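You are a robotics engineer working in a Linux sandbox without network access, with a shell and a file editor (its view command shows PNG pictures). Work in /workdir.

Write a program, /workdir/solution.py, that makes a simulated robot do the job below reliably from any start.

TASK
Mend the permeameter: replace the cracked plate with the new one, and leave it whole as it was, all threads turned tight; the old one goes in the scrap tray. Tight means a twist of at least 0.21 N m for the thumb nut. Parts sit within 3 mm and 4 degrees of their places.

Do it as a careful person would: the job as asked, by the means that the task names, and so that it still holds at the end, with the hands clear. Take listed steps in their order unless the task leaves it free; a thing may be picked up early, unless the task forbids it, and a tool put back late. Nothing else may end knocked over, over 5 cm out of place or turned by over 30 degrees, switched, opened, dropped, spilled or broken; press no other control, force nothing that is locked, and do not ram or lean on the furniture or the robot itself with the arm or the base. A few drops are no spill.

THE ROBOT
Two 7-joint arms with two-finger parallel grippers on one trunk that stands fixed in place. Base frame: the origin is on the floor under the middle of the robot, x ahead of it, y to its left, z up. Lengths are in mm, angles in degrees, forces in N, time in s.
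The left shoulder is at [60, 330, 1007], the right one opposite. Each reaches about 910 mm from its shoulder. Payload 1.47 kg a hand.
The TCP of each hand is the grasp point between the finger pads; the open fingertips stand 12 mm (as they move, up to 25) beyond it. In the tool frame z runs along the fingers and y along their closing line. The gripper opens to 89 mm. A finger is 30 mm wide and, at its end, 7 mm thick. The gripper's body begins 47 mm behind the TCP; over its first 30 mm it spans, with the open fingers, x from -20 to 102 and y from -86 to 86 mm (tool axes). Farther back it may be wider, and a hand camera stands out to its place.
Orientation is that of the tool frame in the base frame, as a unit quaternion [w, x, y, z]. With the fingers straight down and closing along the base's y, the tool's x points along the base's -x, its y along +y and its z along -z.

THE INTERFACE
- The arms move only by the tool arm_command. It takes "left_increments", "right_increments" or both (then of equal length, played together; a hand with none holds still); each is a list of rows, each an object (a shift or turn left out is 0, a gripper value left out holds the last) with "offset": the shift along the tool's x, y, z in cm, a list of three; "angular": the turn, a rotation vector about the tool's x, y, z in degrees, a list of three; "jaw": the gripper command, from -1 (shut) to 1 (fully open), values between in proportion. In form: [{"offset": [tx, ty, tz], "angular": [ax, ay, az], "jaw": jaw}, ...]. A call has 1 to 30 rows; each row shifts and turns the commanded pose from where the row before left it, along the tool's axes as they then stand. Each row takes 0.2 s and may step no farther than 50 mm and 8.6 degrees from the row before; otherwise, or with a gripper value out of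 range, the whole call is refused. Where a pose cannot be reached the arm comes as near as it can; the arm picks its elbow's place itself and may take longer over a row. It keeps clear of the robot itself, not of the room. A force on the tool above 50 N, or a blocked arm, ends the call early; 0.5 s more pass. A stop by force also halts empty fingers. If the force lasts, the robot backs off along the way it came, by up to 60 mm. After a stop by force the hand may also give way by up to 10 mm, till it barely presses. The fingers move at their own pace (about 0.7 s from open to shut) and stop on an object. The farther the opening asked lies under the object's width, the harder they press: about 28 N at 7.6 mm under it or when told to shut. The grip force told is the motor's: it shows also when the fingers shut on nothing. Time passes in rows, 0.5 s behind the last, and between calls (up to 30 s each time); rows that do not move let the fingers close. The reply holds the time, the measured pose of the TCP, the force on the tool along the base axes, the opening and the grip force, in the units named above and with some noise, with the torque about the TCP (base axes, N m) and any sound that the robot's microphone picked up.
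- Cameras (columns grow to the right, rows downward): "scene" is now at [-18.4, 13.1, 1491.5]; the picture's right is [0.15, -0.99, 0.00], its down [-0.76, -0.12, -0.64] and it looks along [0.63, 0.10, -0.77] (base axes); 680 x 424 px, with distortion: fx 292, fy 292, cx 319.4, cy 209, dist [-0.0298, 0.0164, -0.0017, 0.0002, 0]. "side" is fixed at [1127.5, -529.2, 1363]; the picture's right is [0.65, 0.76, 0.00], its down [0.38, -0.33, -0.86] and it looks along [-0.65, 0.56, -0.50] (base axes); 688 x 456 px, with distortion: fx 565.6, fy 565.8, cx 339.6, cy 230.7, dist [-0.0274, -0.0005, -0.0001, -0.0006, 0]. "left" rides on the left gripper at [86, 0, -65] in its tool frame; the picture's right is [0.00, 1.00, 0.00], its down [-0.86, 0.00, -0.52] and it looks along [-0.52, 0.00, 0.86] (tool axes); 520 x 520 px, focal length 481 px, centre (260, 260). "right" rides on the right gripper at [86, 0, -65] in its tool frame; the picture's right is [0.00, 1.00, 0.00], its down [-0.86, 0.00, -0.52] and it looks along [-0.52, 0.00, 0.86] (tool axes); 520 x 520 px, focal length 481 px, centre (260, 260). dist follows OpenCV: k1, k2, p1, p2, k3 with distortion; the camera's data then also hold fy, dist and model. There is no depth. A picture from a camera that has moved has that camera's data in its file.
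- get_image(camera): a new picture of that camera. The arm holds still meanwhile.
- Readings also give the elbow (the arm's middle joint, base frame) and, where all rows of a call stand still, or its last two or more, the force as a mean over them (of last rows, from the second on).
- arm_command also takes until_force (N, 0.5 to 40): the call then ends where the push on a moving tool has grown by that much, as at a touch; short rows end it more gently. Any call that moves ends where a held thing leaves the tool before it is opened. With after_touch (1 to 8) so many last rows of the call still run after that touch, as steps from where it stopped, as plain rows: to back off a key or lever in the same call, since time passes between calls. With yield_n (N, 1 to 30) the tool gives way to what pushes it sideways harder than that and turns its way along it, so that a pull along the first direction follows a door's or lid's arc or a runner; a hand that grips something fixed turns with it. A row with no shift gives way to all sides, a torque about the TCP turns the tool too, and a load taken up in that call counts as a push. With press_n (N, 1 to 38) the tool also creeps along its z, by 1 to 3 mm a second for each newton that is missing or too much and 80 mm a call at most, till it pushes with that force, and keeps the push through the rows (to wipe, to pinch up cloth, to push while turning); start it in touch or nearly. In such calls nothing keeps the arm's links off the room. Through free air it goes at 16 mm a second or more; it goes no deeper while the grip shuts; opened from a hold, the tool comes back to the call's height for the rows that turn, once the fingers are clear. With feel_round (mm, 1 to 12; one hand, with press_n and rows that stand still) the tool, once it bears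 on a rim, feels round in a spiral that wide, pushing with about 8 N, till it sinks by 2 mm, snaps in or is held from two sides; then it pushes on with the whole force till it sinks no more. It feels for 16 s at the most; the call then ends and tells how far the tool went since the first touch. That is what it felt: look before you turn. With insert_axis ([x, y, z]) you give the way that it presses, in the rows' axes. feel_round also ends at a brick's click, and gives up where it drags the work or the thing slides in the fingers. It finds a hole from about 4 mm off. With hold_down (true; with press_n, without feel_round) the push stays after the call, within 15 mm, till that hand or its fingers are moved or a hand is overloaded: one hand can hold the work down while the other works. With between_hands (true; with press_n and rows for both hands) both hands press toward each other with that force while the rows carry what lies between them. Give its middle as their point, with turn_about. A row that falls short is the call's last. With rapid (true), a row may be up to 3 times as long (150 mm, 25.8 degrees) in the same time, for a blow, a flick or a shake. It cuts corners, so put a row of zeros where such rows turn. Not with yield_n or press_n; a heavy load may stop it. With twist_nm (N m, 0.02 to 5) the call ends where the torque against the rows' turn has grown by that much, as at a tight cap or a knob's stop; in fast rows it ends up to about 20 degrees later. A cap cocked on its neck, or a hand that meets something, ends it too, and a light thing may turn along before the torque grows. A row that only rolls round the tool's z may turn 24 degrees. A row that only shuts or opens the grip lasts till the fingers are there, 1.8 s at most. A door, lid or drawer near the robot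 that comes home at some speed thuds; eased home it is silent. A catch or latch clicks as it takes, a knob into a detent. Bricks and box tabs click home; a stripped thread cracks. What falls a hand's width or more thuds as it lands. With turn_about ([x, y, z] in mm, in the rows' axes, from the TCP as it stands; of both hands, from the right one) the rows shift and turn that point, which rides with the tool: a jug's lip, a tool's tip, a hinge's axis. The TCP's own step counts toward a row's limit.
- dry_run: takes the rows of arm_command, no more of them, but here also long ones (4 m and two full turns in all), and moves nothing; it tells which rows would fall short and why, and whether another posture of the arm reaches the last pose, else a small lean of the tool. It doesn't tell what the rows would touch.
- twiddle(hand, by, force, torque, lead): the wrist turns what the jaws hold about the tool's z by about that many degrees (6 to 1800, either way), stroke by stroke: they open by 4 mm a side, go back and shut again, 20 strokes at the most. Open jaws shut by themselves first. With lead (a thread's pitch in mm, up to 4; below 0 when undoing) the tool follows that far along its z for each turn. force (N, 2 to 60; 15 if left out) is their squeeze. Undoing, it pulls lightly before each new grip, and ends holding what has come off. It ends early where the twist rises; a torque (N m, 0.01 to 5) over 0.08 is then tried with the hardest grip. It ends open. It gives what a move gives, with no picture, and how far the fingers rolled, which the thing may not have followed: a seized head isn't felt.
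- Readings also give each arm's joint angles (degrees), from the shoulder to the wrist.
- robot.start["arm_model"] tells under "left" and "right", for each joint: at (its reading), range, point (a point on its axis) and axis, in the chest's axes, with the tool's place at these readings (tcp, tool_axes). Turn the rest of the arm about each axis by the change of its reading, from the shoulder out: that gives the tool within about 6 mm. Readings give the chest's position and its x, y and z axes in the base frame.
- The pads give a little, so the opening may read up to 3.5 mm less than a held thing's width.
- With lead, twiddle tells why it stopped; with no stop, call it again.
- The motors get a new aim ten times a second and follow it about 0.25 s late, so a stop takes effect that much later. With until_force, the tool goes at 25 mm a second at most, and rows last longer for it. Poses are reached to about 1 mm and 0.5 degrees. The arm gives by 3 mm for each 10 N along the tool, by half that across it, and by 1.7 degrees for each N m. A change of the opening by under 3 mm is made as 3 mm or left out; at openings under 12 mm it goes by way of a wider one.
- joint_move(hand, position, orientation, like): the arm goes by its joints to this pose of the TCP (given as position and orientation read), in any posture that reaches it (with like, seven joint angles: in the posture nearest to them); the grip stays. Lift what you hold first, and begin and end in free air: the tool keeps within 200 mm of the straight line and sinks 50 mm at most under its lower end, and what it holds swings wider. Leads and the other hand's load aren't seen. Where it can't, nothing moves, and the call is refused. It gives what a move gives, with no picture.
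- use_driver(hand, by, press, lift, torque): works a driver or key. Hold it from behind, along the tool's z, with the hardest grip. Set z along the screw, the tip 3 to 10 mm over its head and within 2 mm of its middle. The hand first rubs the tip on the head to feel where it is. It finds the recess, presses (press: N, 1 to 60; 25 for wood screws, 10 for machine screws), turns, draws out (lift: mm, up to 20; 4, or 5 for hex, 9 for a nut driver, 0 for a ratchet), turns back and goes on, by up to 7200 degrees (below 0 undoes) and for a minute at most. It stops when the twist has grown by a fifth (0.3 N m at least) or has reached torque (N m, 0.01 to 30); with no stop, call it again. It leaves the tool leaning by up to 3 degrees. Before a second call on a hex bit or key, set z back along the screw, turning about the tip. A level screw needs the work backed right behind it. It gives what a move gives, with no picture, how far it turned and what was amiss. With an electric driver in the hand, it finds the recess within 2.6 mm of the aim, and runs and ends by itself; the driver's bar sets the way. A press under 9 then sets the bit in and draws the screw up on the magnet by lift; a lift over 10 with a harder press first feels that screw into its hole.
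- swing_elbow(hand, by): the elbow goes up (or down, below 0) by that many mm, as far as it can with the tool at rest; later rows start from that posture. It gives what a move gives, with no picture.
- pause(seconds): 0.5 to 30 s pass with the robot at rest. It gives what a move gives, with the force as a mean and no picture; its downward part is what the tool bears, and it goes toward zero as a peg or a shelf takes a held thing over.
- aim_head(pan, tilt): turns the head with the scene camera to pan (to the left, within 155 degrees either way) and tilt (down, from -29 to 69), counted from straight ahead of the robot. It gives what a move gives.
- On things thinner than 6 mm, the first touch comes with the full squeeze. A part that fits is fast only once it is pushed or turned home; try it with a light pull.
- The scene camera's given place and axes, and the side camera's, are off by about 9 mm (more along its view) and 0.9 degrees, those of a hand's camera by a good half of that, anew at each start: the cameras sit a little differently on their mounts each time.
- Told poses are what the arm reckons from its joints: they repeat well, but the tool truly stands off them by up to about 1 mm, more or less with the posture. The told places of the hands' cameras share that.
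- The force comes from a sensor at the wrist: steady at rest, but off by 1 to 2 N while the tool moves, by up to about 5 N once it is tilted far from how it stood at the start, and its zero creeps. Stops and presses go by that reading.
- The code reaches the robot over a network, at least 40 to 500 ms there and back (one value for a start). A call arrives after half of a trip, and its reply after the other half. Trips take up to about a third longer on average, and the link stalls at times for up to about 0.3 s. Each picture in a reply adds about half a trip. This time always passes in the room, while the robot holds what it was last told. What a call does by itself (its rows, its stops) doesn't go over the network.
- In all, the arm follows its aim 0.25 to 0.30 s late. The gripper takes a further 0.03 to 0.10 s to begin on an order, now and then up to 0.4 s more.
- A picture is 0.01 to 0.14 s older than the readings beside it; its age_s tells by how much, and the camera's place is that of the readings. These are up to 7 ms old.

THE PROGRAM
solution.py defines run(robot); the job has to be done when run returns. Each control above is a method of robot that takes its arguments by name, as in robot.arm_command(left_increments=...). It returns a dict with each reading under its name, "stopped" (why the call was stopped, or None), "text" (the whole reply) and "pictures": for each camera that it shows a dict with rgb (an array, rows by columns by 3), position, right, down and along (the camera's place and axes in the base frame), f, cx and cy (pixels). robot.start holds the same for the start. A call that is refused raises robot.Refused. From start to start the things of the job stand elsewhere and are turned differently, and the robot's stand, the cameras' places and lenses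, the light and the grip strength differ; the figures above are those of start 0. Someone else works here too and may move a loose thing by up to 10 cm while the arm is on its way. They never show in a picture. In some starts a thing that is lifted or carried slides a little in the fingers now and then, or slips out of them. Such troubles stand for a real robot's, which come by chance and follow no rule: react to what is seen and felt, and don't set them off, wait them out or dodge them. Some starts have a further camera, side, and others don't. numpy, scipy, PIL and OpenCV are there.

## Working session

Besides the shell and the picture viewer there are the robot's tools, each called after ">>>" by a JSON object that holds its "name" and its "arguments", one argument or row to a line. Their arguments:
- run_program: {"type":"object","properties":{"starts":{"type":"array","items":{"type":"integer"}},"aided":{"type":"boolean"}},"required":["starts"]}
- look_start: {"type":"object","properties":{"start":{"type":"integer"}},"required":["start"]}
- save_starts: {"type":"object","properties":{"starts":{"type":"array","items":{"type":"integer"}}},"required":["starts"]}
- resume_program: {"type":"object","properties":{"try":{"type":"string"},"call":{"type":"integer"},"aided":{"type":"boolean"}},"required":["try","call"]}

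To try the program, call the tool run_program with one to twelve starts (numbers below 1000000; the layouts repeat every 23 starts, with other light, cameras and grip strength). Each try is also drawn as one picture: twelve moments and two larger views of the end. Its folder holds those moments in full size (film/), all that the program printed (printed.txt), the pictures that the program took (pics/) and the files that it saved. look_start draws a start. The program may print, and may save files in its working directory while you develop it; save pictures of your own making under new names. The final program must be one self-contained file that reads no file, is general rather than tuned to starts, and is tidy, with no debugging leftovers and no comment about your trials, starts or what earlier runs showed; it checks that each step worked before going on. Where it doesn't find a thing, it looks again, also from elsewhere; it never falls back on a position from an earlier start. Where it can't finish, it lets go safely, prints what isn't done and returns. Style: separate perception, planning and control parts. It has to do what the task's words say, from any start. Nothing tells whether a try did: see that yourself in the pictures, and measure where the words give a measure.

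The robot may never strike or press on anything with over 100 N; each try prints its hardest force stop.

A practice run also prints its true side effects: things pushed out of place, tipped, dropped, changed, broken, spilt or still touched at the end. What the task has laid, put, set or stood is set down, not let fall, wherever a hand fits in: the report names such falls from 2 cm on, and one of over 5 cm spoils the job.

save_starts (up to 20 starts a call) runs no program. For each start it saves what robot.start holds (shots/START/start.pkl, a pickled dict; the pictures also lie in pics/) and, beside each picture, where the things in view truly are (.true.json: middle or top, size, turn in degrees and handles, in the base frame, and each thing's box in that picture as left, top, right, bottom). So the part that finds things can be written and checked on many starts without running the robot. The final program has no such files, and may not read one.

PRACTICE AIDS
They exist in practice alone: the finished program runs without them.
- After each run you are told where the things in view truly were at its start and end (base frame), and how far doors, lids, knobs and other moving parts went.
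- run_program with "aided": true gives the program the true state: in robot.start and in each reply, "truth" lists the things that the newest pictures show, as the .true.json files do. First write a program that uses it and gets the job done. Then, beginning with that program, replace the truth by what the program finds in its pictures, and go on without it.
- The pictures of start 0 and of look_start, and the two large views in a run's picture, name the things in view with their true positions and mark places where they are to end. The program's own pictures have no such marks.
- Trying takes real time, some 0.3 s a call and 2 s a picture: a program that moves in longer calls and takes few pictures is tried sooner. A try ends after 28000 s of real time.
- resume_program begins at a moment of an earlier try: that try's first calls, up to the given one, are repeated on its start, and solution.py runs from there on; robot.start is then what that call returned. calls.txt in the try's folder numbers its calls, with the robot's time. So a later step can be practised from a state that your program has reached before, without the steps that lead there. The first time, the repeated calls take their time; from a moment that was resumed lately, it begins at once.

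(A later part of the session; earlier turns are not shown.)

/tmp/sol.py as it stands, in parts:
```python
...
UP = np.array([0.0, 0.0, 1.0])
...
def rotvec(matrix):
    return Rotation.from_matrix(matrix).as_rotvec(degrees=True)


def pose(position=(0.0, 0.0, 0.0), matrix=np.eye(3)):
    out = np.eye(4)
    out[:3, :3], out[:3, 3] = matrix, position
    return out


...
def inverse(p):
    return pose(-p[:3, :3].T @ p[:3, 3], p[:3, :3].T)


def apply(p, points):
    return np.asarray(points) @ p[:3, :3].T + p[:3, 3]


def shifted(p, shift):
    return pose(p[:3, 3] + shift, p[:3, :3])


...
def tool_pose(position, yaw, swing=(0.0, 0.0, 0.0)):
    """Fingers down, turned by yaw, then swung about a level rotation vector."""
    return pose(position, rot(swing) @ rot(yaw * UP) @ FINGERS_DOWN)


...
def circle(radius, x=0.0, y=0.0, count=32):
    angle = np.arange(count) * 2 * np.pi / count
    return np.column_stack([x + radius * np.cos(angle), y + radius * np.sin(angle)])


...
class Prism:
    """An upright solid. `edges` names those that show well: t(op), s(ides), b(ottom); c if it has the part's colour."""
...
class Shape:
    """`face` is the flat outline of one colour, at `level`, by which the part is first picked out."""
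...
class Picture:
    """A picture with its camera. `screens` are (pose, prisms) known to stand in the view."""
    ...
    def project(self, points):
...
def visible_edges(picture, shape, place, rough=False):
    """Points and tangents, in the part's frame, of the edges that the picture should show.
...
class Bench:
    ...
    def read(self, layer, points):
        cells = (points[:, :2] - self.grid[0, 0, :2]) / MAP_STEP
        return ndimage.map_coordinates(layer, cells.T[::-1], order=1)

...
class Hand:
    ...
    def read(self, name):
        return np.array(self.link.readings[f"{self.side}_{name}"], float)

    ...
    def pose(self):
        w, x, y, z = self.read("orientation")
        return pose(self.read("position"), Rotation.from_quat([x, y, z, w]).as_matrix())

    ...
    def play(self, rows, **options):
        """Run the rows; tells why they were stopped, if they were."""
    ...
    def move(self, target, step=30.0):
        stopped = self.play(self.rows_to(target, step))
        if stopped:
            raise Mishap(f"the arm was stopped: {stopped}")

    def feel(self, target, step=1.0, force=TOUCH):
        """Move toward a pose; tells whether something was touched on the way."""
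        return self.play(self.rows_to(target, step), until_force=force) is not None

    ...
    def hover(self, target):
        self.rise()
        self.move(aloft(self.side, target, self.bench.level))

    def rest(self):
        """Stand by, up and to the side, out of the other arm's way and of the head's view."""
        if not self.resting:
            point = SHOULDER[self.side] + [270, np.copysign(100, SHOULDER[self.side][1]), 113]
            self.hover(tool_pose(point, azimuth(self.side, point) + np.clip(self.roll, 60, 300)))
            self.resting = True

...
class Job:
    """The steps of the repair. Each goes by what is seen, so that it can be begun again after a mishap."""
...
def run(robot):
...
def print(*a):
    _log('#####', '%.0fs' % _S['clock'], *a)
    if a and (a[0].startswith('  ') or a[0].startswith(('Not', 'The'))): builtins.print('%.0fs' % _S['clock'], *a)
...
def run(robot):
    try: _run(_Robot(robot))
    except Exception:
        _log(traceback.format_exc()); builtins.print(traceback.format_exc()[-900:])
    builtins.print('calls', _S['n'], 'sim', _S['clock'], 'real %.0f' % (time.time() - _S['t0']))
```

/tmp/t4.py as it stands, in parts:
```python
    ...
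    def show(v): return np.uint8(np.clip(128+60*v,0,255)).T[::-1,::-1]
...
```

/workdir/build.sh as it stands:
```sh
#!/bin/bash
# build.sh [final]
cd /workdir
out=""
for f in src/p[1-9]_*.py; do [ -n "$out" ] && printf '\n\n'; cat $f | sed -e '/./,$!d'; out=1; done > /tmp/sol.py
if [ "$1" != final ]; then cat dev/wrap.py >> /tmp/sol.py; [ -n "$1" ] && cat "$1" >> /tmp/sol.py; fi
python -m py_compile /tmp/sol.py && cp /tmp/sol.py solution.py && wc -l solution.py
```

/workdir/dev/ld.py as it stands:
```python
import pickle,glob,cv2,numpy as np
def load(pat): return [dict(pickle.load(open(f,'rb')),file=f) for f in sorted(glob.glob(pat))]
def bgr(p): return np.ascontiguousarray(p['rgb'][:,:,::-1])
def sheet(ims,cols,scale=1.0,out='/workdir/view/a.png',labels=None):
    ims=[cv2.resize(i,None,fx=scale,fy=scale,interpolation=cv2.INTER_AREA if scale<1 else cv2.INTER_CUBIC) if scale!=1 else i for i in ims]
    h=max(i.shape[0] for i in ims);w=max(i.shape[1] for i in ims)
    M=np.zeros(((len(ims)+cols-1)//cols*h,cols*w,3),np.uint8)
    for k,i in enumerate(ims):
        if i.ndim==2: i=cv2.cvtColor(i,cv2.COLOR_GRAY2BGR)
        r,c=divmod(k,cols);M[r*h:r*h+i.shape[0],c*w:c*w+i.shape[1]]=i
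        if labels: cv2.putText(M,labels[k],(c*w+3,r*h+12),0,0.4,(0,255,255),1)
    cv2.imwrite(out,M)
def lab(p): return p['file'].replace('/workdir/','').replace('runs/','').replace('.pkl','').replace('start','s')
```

```bash
cd /workdir; cat > dev/show.py <<'E'
# show.py RUNDIR n n n ...  : pictures with the fits drawn in
import sys,json,pickle
exec(open('/workdir/dev/lib.py').read())
def data(run,n):
    f=glob.glob(f'{run}/pics/{n:03d}_*.png')[0];d=json.load(open(f[:-4]+'.json'));d['rgb']=cv2.imread(f)[:,:,::-1].copy();return d
def pic(run,n):
    e=pickle.load(open(f'{run}/p{n:03d}.pkl','rb'));p=Picture(data(run,n),e['tcp'],e['w'],e['mount']);p.truth=e['truth'];return p
def fits(run):
    f=open(f'{run}/fits.pkl','rb');out=[]
    while True:
        try: out.append(pickle.load(f))
        except EOFError: return out
def overlay(im,p,shape,place,k,col=(0,255,0)):
    pts,_=visible_edges(p,shape,place)
    for q in (p.project(apply(place,pts))+0.5)*k-0.5: cv2.circle(im,tuple(int(v*16) for v in q),14,col,-1,cv2.LINE_AA,4)
def base(run,n,k=1):
    return cv2.resize(np.uint8(255*(data(run,n)['rgb'][:,:,::-1]/255)**0.75),None,fx=k,fy=k,interpolation=cv2.INTER_CUBIC)
if __name__=='__main__':
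    ims=[];labs=[]
    for a in sys.argv[1:]:
        if not a.isdigit(): run='/workdir/runs/'+a;F=fits(run);continue
        n=int(a);im=base(run,n);p=pic(run,n)
        for name,m,screens,place,prisms,args in F:
            if m==n and place is not None:
                p.screens=[(pl,[Prism(*q) for q in ps]) for pl,ps in screens]
                overlay(im,p,Shape([Prism(*q) for q in prisms],'',None,20),place,1,{'find_cell':(0,255,255),'find_in_hand':(255,0,255)}.get(name,(0,255,0)))
        ims.append(im);labs.append(f'{run[-12:]} #{n}')
    sheet(ims,min(len(ims),3),labels=labs)
E
python dev/show.py 014_start2 65 113 119 138 152 164
cat > dev/e9.py <<'E'
def _run(robot):
    job=Job(robot);h=job.hands['left'];job.hands['right'].rest()
    T=tool_pose([560,250,950],170);h.hover(T)
    def err(tag):
        e=inverse(h.aim)@h.pose;builtins.print(tag,h.pose[:3,3]-h.aim[:3,3],rotvec(e[:3,:3]),end=' ; ')
    for k in range(8): h.move(shifted(T,0.02*(k%2)*UP+0.01*UP));err('tiny')
    builtins.print()
    for k in range(8): h.move(shifted(h.aim,-1*UP));err('1mm')
    builtins.print()
    for k in range(8): h.feel(shifted(h.aim,-4*UP));err('feel4')
    builtins.print()
    for k in range(6): h.play([{}]*(1+k));err('idle')
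    builtins.print()
    for k in range(6): h.move(shifted(h.aim,20*UP*(-1)**k),4);err('20mm')
    builtins.print()
    for k in range(6): h.move(shifted(h.aim,[0.5,0,0]));err('x.5')
E
./build.sh dev/e9.py
```

```text
1523 solution.pyTraceback (most recent call last):
  File "/workdir/dev/show.py", line 22, in <module>
    n=int(a);im=base(run,n);p=pic(run,n)
                ~~~~^^^^^^^
  File "/workdir/dev/show.py", line 17, in base
    return cv2.resize(np.uint8(255*(data(run,n)['rgb'][:,:,::-1]/255)**0.75),None,fx=k,fy=k,interpolation=cv2.INTER_CUBIC)
                                    ~~~~^^^^^^^
  File "/workdir/dev/show.py", line 5, in data
    f=glob.glob(f'{run}/pics/{n:03d}_*.png')[0];d=json.load(open(f[:-4]+'.json'));d['rgb']=cv2.imread(f)[:,:,::-1].copy();return d
      ~~~~~~~~~~~~~~~~~~~~~~~~~~~~~~~~~~~~~~^^^
IndexError: list index out of range
```

View /workdir/view/a.png

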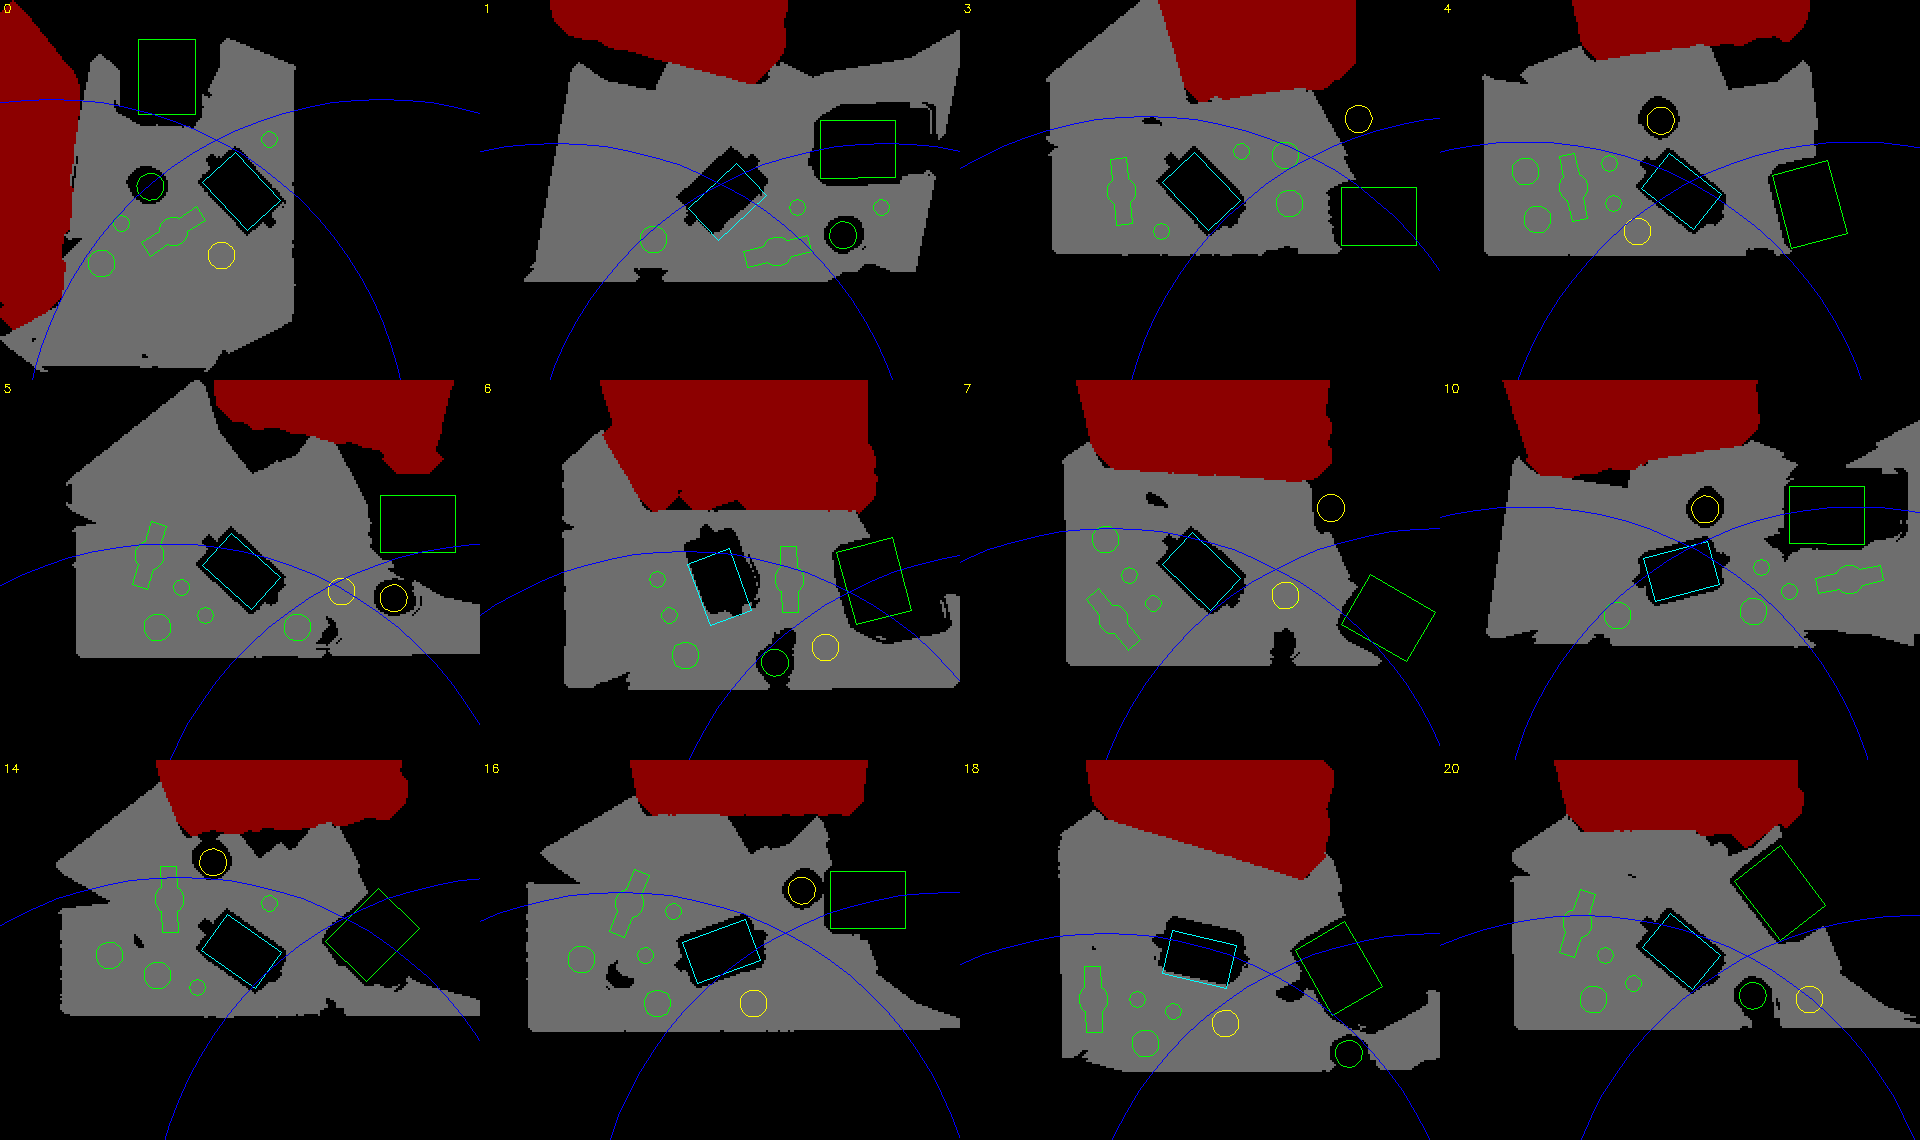

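>>> {"name": "run_program", "arguments": {
  "starts": [2,9],
  "aided": true
}}

```text
start 2: the program ran to its end; ended at 64 s after 44 calls; force stops 0; side effects: none; picture: runs/015_start2/film.png
truly, at the start (base frame, mm): cell base middle [636.0, 80.0, 795.0], turned -91.0 degrees; new plate middle [547.0, -64.0, 744.0], turned -99.0 degrees; brass soil ring middle [636.0, 90.0, 791.0], turned -91.0 degrees; cell head middle [636.0, 90.0, 832.0], turned -91.0 degrees; thumb nut middle [637.0, 140.0, 841.0], turned -91.0 degrees; thumb nut middle [635.0, 40.0, 841.0], turned -91.0 degrees; cracked plate middle [636.0, 90.0, 766.0], turned -91.0 degrees; scrap top [760.0, -170.0, 744.0], turned -90.0 degrees
truly, at the end (base frame, mm): cell base middle [636.0, 80.0, 795.0], turned -91.0 degrees; new plate middle [547.0, -64.0, 744.0], turned -99.0 degrees; brass soil ring middle [636.0, 90.0, 791.0], turned -91.0 degrees; cell head middle [636.0, 90.0, 832.0], turned -91.0 degrees; thumb nut middle [637.0, 140.0, 841.0], turned -91.0 degrees; thumb nut middle [635.0, 40.0, 841.0], turned -91.0 degrees; cracked plate middle [636.0, 90.0, 766.0], turned -91.0 degrees; scrap top [760.0, -170.0, 744.0], turned -90.0 degrees
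tiny [ 0. -1. -0.] [-0.  -0.2  0.2] ; tiny [-0.1 -1.  -0. ] [-0.  -0.2  0.2] ; tiny [-0.1 -1.  -0. ] [-0.  -0.2  0.2] ; tiny [-0.1 -1.  -0. ] [-0.  -0.2  0.2] ; tiny [-0.1 -1.  -0. ] [-0.  -0.2  0.2] ; tiny [-0.1 -1.  -0. ] [-0.  -0.2  0.2] ; tiny [-0.1 -1.  -0. ] [-0.  -0.2  0.2] ; tiny [-0.1 -1.  -0. ] [-0.  -0.2  0.2] ; 
1mm [ 0.  -0.9 -0.2] [-0.  -0.2  0.2] ; 1mm [ 0.  -0.7 -0.1] [-0.  -0.2  0.2] ; 1mm [-0.1 -1.  -0.3] [-0.  -0.2  0.2] ; 1mm [-0.2 -0.8 -0.4] [-0.  -0.2  0.2] ; 1mm [-0.2 -0.6 -0.2] [-0.  -0.2  0.2] ; 1mm [-0.2 -1.  -0.4] [-0.  -0.2  0.2] ; 1mm [-0.2 -0.8 -0.3] [-0.  -0.2  0.2] ; 1mm [-0.3 -0.8 -0.6] [ 0.1 -0.1  0.2] ; 
feel4 [ 0.  -0.8 -0.4] [ 0.1 -0.1  0.2] ; feel4 [ 0.  -0.9  0.1] [ 0.1 -0.1  0.2] ; feel4 [ 0.  -1.  -0.4] [ 0.1 -0.1  0.2] ; feel4 [ 0.2 -1.2 -0. ] [ 0.1 -0.1  0.2] ; feel4 [-0.1 -1.  -0.5] [ 0.1 -0.1  0.2] ; feel4 [ 0.  -0.8 -0.7] [ 0.1 -0.1  0.2] ; feel4 [ 0.2 -0.5  0.3] [ 0.1 -0.1  0.2] ; feel4 [ 0.4 -0.6 -0.2] [ 0.1 -0.1  0.2] ; 
idle [ 0.4 -0.6 -0.2] [ 0.1 -0.1  0.2] ; idle [ 0.4 -0.6 -0.2] [ 0.1 -0.1  0.2] ; idle [ 0.4 -0.6 -0.2] [ 0.1 -0.1  0.2] ; idle [ 0.4 -0.6 -0.2] [ 0.1 -0.1  0.2] ; idle [ 0.4 -0.6 -0.2] [ 0.1 -0.1  0.2] ; idle [ 0.4 -0.6 -0.2] [ 0.1 -0.1  0.2] ; 
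20mm [ 0.1 -0.6 -0.4] [-0.  -0.2  0.2] ; 20mm [ 0.1 -0.4 -0.7] [ 0.1 -0.2  0.2] ; 20mm [ 0.5 -0.3 -0. ] [-0.  -0.2  0.2] ; 20mm [ 0.  -0.8 -0.1] [ 0.1 -0.1  0.2] ; 20mm [ 0.4 -0.6 -0. ] [ 0.1 -0.1  0.2] ; 20mm [-0.2 -0.5  0.1] [-0.  -0.2  0.2] ; 
x.5 [-0.7 -0.5  0.1] [ 0.1 -0.1  0.2] ; x.5 [ 0.1 -0.7  0.1] [ 0.1 -0.1  0.2] ; x.5 [-0.4 -0.8  0.1] [ 0.1 -0.1  0.2] ; x.5 [ 0.  -0.8 -0.2] [ 0.1 -0.1  0.2] ; x.5 [-0.6 -0.8 -0. ] [ 0.1 -0.1  0.2] ; x.5 [0.3 0.1 0.1] [ 0.1 -0.1  0.2] ; calls 44 sim 63.4 real 37

start 9: the program ran to its end; ended at 57 s after 44 calls; force stops 0; side effects: none; picture: runs/015_start9/film.png
truly, at the start (base frame, mm): cell base middle [601.0, 147.0, 795.0], turned -124.0 degrees; new plate middle [763.0, 97.0, 744.0], turned -19.0 degrees; brass soil ring middle [606.0, 156.0, 791.0], turned -124.0 degrees; cell head middle [606.0, 156.0, 832.0], turned -124.0 degrees; thumb nut middle [634.0, 197.0, 841.0], turned -124.0 degrees; thumb nut middle [579.0, 114.0, 841.0], turned -124.0 degrees; cracked plate middle [606.0, 156.0, 766.0], turned -124.0 degrees; scrap top [670.0, -63.0, 744.0], turned 93.0 degrees; scrap tray middle [670.0, -63.0, 754.0], turned 93.0 degrees
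truly, at the end (base frame, mm): cell base middle [601.0, 147.0, 795.0], turned -124.0 degrees; new plate middle [763.0, 97.0, 744.0], turned -19.0 degrees; brass soil ring middle [606.0, 156.0, 791.0], turned -124.0 degrees; cell head middle [606.0, 156.0, 832.0], turned -124.0 degrees; thumb nut middle [634.0, 197.0, 841.0], turned -124.0 degrees; thumb nut middle [579.0, 114.0, 841.0], turned -124.0 degrees; cracked plate middle [606.0, 156.0, 766.0], turned -124.0 degrees; scrap top [670.0, -63.0, 744.0], turned 93.0 degrees; scrap tray middle [670.0, -63.0, 754.0], turned 93.0 degrees; cell leaflet middle [984.0, 137.0, 873.0], turned -104.0 degrees
tiny [ 0.1 -0.2 -0.2] [ 0.2  0.1 -0.1] ; tiny [ 0.2 -0.2 -0.2] [ 0.2  0.1 -0.1] ; tiny [ 0.2 -0.3 -0.2] [ 0.2  0.1 -0.1] ; tiny [ 0.2 -0.2 -0.2] [ 0.2  0.1 -0.1] ; tiny [ 0.2 -0.3 -0.2] [ 0.2  0.1 -0.1] ; tiny [ 0.2 -0.2 -0.2] [ 0.2  0.1 -0.1] ; tiny [ 0.2 -0.3 -0.2] [ 0.2  0.1 -0.1] ; tiny [ 0.2 -0.2 -0.2] [ 0.2  0.1 -0.1] ; 
1mm [ 0.3 -0.2 -0.4] [ 0.2  0.1 -0.1] ; 1mm [ 0.2 -0.1 -0.5] [ 0.2  0.1 -0.1] ; 1mm [ 0.1 -0.1 -0.6] [ 0.2  0.1 -0.1] ; 1mm [-0.1 -0.1 -0.7] [ 0.2  0.1 -0.1] ; 1mm [ 0.  -0.1 -0.9] [ 0.2  0.1 -0.1] ; 1mm [-0.1 -0.2 -0.9] [ 0.2  0.1 -0.1] ; 1mm [-0.1 -0.4 -0.9] [ 0.2  0.1 -0.1] ; 1mm [ 0.  -0.1 -0.9] [ 0.2  0.1 -0.1] ; 
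feel4 [ 0.1 -0.3 -0.8] [ 0.2  0.1 -0.1] ; feel4 [ 0.5 -0.1 -1.2] [ 0.2  0.1 -0.1] ; feel4 [ 0.6 -0.3 -0.2] [ 0.2  0.1 -0.1] ; feel4 [-0.2  0.1 -1. ] [ 0.2 -0.  -0.1] ; feel4 [ 0.1 -0.2 -0.7] [ 0.2  0.1 -0.1] ; feel4 [ 0.1 -0.6 -0.5] [ 0.2  0.1 -0.1] ; feel4 [ 0.  -0.5 -1.1] [ 0.2  0.1 -0.1] ; feel4 [ 0.3 -0.6 -0.4] [ 0.2  0.1 -0.1] ; 
idle [ 0.2 -0.6 -0.4] [ 0.2  0.1 -0.1] ; idle [ 0.3 -0.5 -0.4] [ 0.2  0.1 -0.1] ; idle [ 0.3 -0.6 -0.4] [ 0.2  0.1 -0.1] ; idle [ 0.3 -0.5 -0.4] [ 0.2  0.1 -0.1] ; idle [ 0.3 -0.5 -0.4] [ 0.2  0.1 -0.1] ; idle [ 0.3 -0.5 -0.4] [ 0.2  0.1 -0.1] ; 
20mm [ 0.1 -0.7 -0.3] [ 0.2  0.1 -0.1] ; 20mm [ 0.4 -0.4 -0.9] [ 0.2  0.1 -0.2] ; 20mm [ 0.1 -0.3 -0.4] [ 0.2  0.1 -0.1] ; 20mm [ 0.5 -0.5 -0.6] [ 0.2  0.1 -0.2] ; 20mm [ 0.   0.2 -0.8] [ 0.2  0.1 -0.1] ; 20mm [ 0.1 -0.6 -0.8] [ 0.2  0.1 -0.1] ; 
x.5 [-0.2 -0.4 -0.5] [ 0.2  0.1 -0.1] ; x.5 [ 0.4 -0.4 -0.3] [ 0.2  0.1 -0.1] ; x.5 [-0.1 -0.4 -0.3] [ 0.2  0.1 -0.1] ; x.5 [ 0.3 -0.5 -0.7] [ 0.2  0.1 -0.1] ; x.5 [-0.2 -0.5 -0.7] [ 0.2  0.1 -0.1] ; x.5 [ 0.4 -0.3 -0.6] [ 0.2  0.1 -0.1] ; calls 44 sim 56.5 real 34
```

```bash
cd /workdir && ls && wc -l src/p*.py dev/*.py && cat build.sh && cat src/p1_geom.py src/p2_model.py
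```

```text
build.sh
dev
pics
runs
shots
solution.py
src
src_v0
start0
view
   95 src/p1_geom.py
  122 src/p2_model.py
  363 src/p3_see.py
  201 src/p4_plan.py
  194 src/p5_control.py
  437 src/p6_job.py
  108 dev/base.py
   41 dev/c1.py
   17 dev/e1.py
   25 dev/e2.py
   13 dev/e3.py
   16 dev/e4.py
   38 dev/e5.py
   27 dev/e6.py
   17 dev/e7.py
   34 dev/e8.py
   16 dev/e9.py
   13 dev/ld.py
   48 dev/lib.py
   28 dev/show.py
   85 dev/wrap.py
 1938 total
#!/bin/bash
# build.sh [final]
cd /workdir
out=""
for f in src/p[1-9]_*.py; do [ -n "$out" ] && printf '\n\n'; cat $f | sed -e '/./,$!d'; out=1; done > /tmp/sol.py
if [ "$1" != final ]; then cat dev/wrap.py >> /tmp/sol.py; [ -n "$1" ] && cat "$1" >> /tmp/sol.py; fi
python -m py_compile /tmp/sol.py && cp /tmp/sol.py solution.py && wc -l solution.py
import itertools
from dataclasses import dataclass
from functools import cached_property

import cv2
import numpy as np
from scipy import ndimage
from scipy.spatial.transform import Rotation

# ======================================================================
# GEOMETRY (mm, degrees; a pose is a 4 x 4 matrix in the base frame)
# ======================================================================

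UP = np.array([0.0, 0.0, 1.0])
FINGERS_DOWN = np.diag([-1.0, 1.0, -1.0])


def rot(vector):
    return Rotation.from_rotvec(vector, degrees=True).as_matrix()


def rotvec(matrix):
    return Rotation.from_matrix(matrix).as_rotvec(degrees=True)


def pose(position=(0.0, 0.0, 0.0), matrix=np.eye(3)):
    out = np.eye(4)
    out[:3, :3], out[:3, 3] = matrix, position
    return out


def upright(position, yaw=0.0):
    return pose(position, rot(yaw * UP))


def inverse(p):
    return pose(-p[:3, :3].T @ p[:3, 3], p[:3, :3].T)


def apply(p, points):
    return np.asarray(points) @ p[:3, :3].T + p[:3, 3]


def shifted(p, shift):
    return pose(p[:3, 3] + shift, p[:3, :3])


def at_height(p, z):
    return shifted(p, (z - p[2, 3]) * UP)


def turned_about(p, point, vector):
    return pose(point, rot(vector)) @ pose(-np.asarray(point)) @ p


def direction(angle):
    return np.array([np.cos(np.radians(angle)), np.sin(np.radians(angle)), 0.0])


def bearing(vector):
    return float(np.degrees(np.arctan2(vector[1], vector[0])))


def wrap(angle, period=360.0):
    return (angle + period / 2) % period - period / 2


def span(a, b):
    """Level distance between two points."""
    return float(np.hypot(a[0] - b[0], a[1] - b[1]))


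def yaw_of(p):
    return bearing(p[:3, 0])


def tilt_of(p):
    return float(np.degrees(np.arccos(np.clip(abs(p[2, 2]), 0.0, 1.0))))


def tool_pose(position, yaw, swing=(0.0, 0.0, 0.0)):
    """Fingers down, turned by yaw, then swung about a level rotation vector."""
    return pose(position, rot(swing) @ rot(yaw * UP) @ FINGERS_DOWN)


def yaw_and_swing(tool):
    axis = np.cross(-UP, tool[:3, 2])
    swing = axis / max(np.linalg.norm(axis), 1e-9) * tilt_of(tool)
    return bearing(-(rot(-swing) @ tool[:3, 0])), swing


def lean_toward(heading, angle):
    """The swing that points the fingers toward a compass heading."""
    return np.cross(-UP, direction(heading)) * angle

# ======================================================================
# MODELS of the robot and of the parts (a part's origin is the middle of its underside)
# ======================================================================

SHOULDER = {"left": np.array([60.0, 330.0, 1007.0]), "right": np.array([60.0, -330.0, 1007.0])}
ARM_LENGTH, WRIST_BACK, WRIST_ASIDE = 648.9, 247.0, 76.0
CAMERA = pose([86.0, 0.0, -65.0], np.array([[0.0, -0.8554, -0.518], [1.0, 0.0, 0.0], [0.0, -0.518, 0.8554]]))
WIDE_OPEN = 89.0


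def fingertip(opening):
    """How far the fingertips stand beyond the TCP; the fingers swing on links."""
    return np.sqrt(55.0 ** 2 - (35.465 - (WIDE_OPEN - opening) / 2) ** 2) - 29.34


def hand_points(opening):
    """Points on the outside of the fingers, the body and the camera, in the tool's axes."""
    fingers = [(x, sign * (opening / 2 + y), fingertip(opening) - z) for x in (-15, 0, 15) for sign in (1, -1)
               for y, z in ((0, 0), (7, 0), (12, 25), (25, 40), (42, 55))]
    return np.array([*fingers, *itertools.product((-20, 20), (-35, 0, 35), [-47]),
                     *itertools.product((-60, 0, 40), (-37, 0, 37), [-90]), *itertools.product((70, 92, 115), (-16, 16), [-60])])


def circle(radius, x=0.0, y=0.0, count=32):
    angle = np.arange(count) * 2 * np.pi / count
    return np.column_stack([x + radius * np.cos(angle), y + radius * np.sin(angle)])


def rectangle(length, width, x=0.0, y=0.0):
    return np.array([[1, 1], [-1, 1], [-1, -1], [1, -1]]) * [length / 2, width / 2] + [x, y]


@dataclass
class Prism:
    """An upright solid. `edges` names those that show well: t(op), s(ides), b(ottom); c if it has the part's colour."""
    outline: np.ndarray
    low: float
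    high: float
    edges: str = "ts"

    def moved(self, shift, edges):
        return Prism(self.outline + shift[:2], self.low + shift[2], self.high + shift[2], edges)

    @cached_property
    def faces(self):
        """Outward normals and offsets of the planes that bound it; the underside comes last."""
        hull = self.outline[cv2.convexHull(np.float32(self.outline), returnPoints=False)[:, 0]]
        sides = np.roll(hull, -1, 0) - hull
        normals = np.column_stack([sides[:, 1], -sides[:, 0], np.zeros(len(hull))]) / np.linalg.norm(sides, axis=1)[:, None]
        return np.vstack([normals, UP, -UP]), np.r_[np.sum(normals[:, :2] * hull, 1), self.high, -self.low]


@dataclass
class Shape:
    """`face` is the flat outline of one colour, at `level`, by which the part is first picked out."""
    prisms: list
    colour: str
    face: np.ndarray
    level: float
    period: float = 0.0         # its look repeats after this turn; 0 if it is round


def mark(outline, level):
    """A line on a face, such as the rim of a hole."""
    return Prism(outline, level, level, "t")


USUAL_BENCH_HEIGHT = 740.0      # only to begin the search; the true height is then seen and felt
BASE_TOP, GASKET_TOP, PIN_TOP, POST_X, POST_TOP = 17.5, 22.0, 45.0, 50.0, 110.0
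HEAD_DISC_TOP, TRAY_FLOOR = 10.3, 4.0
PITCH, THREAD_TRAVEL = 1.25, 7.3
NUT_OUTLINE = circle(15.45 + 0.65 * np.cos(np.arange(56) * np.pi / 4), count=56)
HEAD_OUTLINE = np.vstack([[[66, -16], [66, 16]], circle(29)[3:14], [[-66, 16], [-66, -16]], circle(29)[19:30]])

BASE = Shape([Prism(rectangle(132.3, 88), 0, BASE_TOP, "t"), Prism(circle(27), BASE_TOP, GASKET_TOP, "tc")]
             + [Prism(circle(4, x, count=16), BASE_TOP, POST_TOP - 1, "s") for x in (-POST_X, POST_X)]
             + [mark(circle(3.1, x, count=16), POST_TOP) for x in (-POST_X, POST_X)]
             + [Prism(circle(3, x, y, 8), BASE_TOP, PIN_TOP, "") for x in (-22, 22) for y in (-22, 22)]
             + [Prism(rectangle(176, 8), 4, 13, "")],
             "black", circle(27), GASKET_TOP, 180)
NEW_PLATE = Shape([Prism(circle(27.1), 1.1, 9, "tsbc")], "white", circle(27), 9)
OLD_PLATE = Shape([Prism(circle(27.1), 1.1, 9, "tsbc")], "brown", circle(27), 9)
RING = Shape([Prism(circle(27), 0, 40.3, "tsbc"), mark(circle(25.4), 40.3)], "brown", circle(27), 40)
HEAD = Shape([Prism(circle(29), 0, HEAD_DISC_TOP, "tsc"), Prism(rectangle(132.2, 32), 10.4, 22, "tsbc"), Prism(circle(2.55, count=12), 22, 42, "t")]
             + [mark(circle(4.9, x, count=16), 22) for x in (-POST_X, POST_X)], "blue", HEAD_OUTLINE, 22, 180)
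NUT = Shape([Prism(NUT_OUTLINE, 0, 16.2, "tsc"), mark(circle(4.3, count=14), 16.2)], "black", circle(15.5), 16.2, 360 / 7)
TRAY_OUTLINE = np.vstack([circle(7, x, y, 12)[[3 * k, 3 * k + 1, 3 * k + 2, (3 * k + 3) % 12]] for k, (x, y) in enumerate(rectangle(135.7, 100.3))])
TRAY = Shape([Prism(TRAY_OUTLINE, 0, 27.3, "tc")], "red", rectangle(150, 115), 28, 180)

TRAY_WALLS = ([Prism(rectangle(150, 4, 0, y), 0, 28) for y in (-55.5, 55.5)]
              + [Prism(rectangle(4, 115, x, 0), 0, 28) for x in (-73, 73)])
CELL_BULK = [Prism(rectangle(176, 88), 0, BASE_TOP), Prism(rectangle(134, 58), 0, POST_TOP + 3)]


@dataclass(eq=False)
class Part:
    name: str
    shape: Shape
    width: float = 0.0          # between the pads
    tips: float = 0.0           # how far over its underside the fingertips grip
    seat: tuple = (0, 0, 0)     # its place in the cell
    entry: float = 0.0          # the level in the cell at which it meets the pins or posts that guide it
    place: np.ndarray = None    # where it was last seen

    @property
    def opening(self):
        return self.width + 13

    @property
    def thin(self):
        return self.shape.level < 10


def cell_shape(stack, untouched=False):
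    """The base with these parts on it. Once a part has been moved, its edges no longer tell where the base is."""
    top = next((part for part in reversed(stack) if part.shape is not NUT), Part("base", BASE))
    prisms = [prism.moved(np.zeros(3), prism.edges.replace("c", "") if stack else prism.edges) for prism in BASE.prisms]
    for part in stack:
        for prism in part.shape.prisms:
            edges = "" if part is not top else prism.edges if untouched else "c" * ("c" in prism.edges)
            prisms.append(prism.moved(part.seat, edges))
    return Shape(prisms, top.shape.colour, top.shape.face, top.seat[2] + top.shape.level, 180)
```

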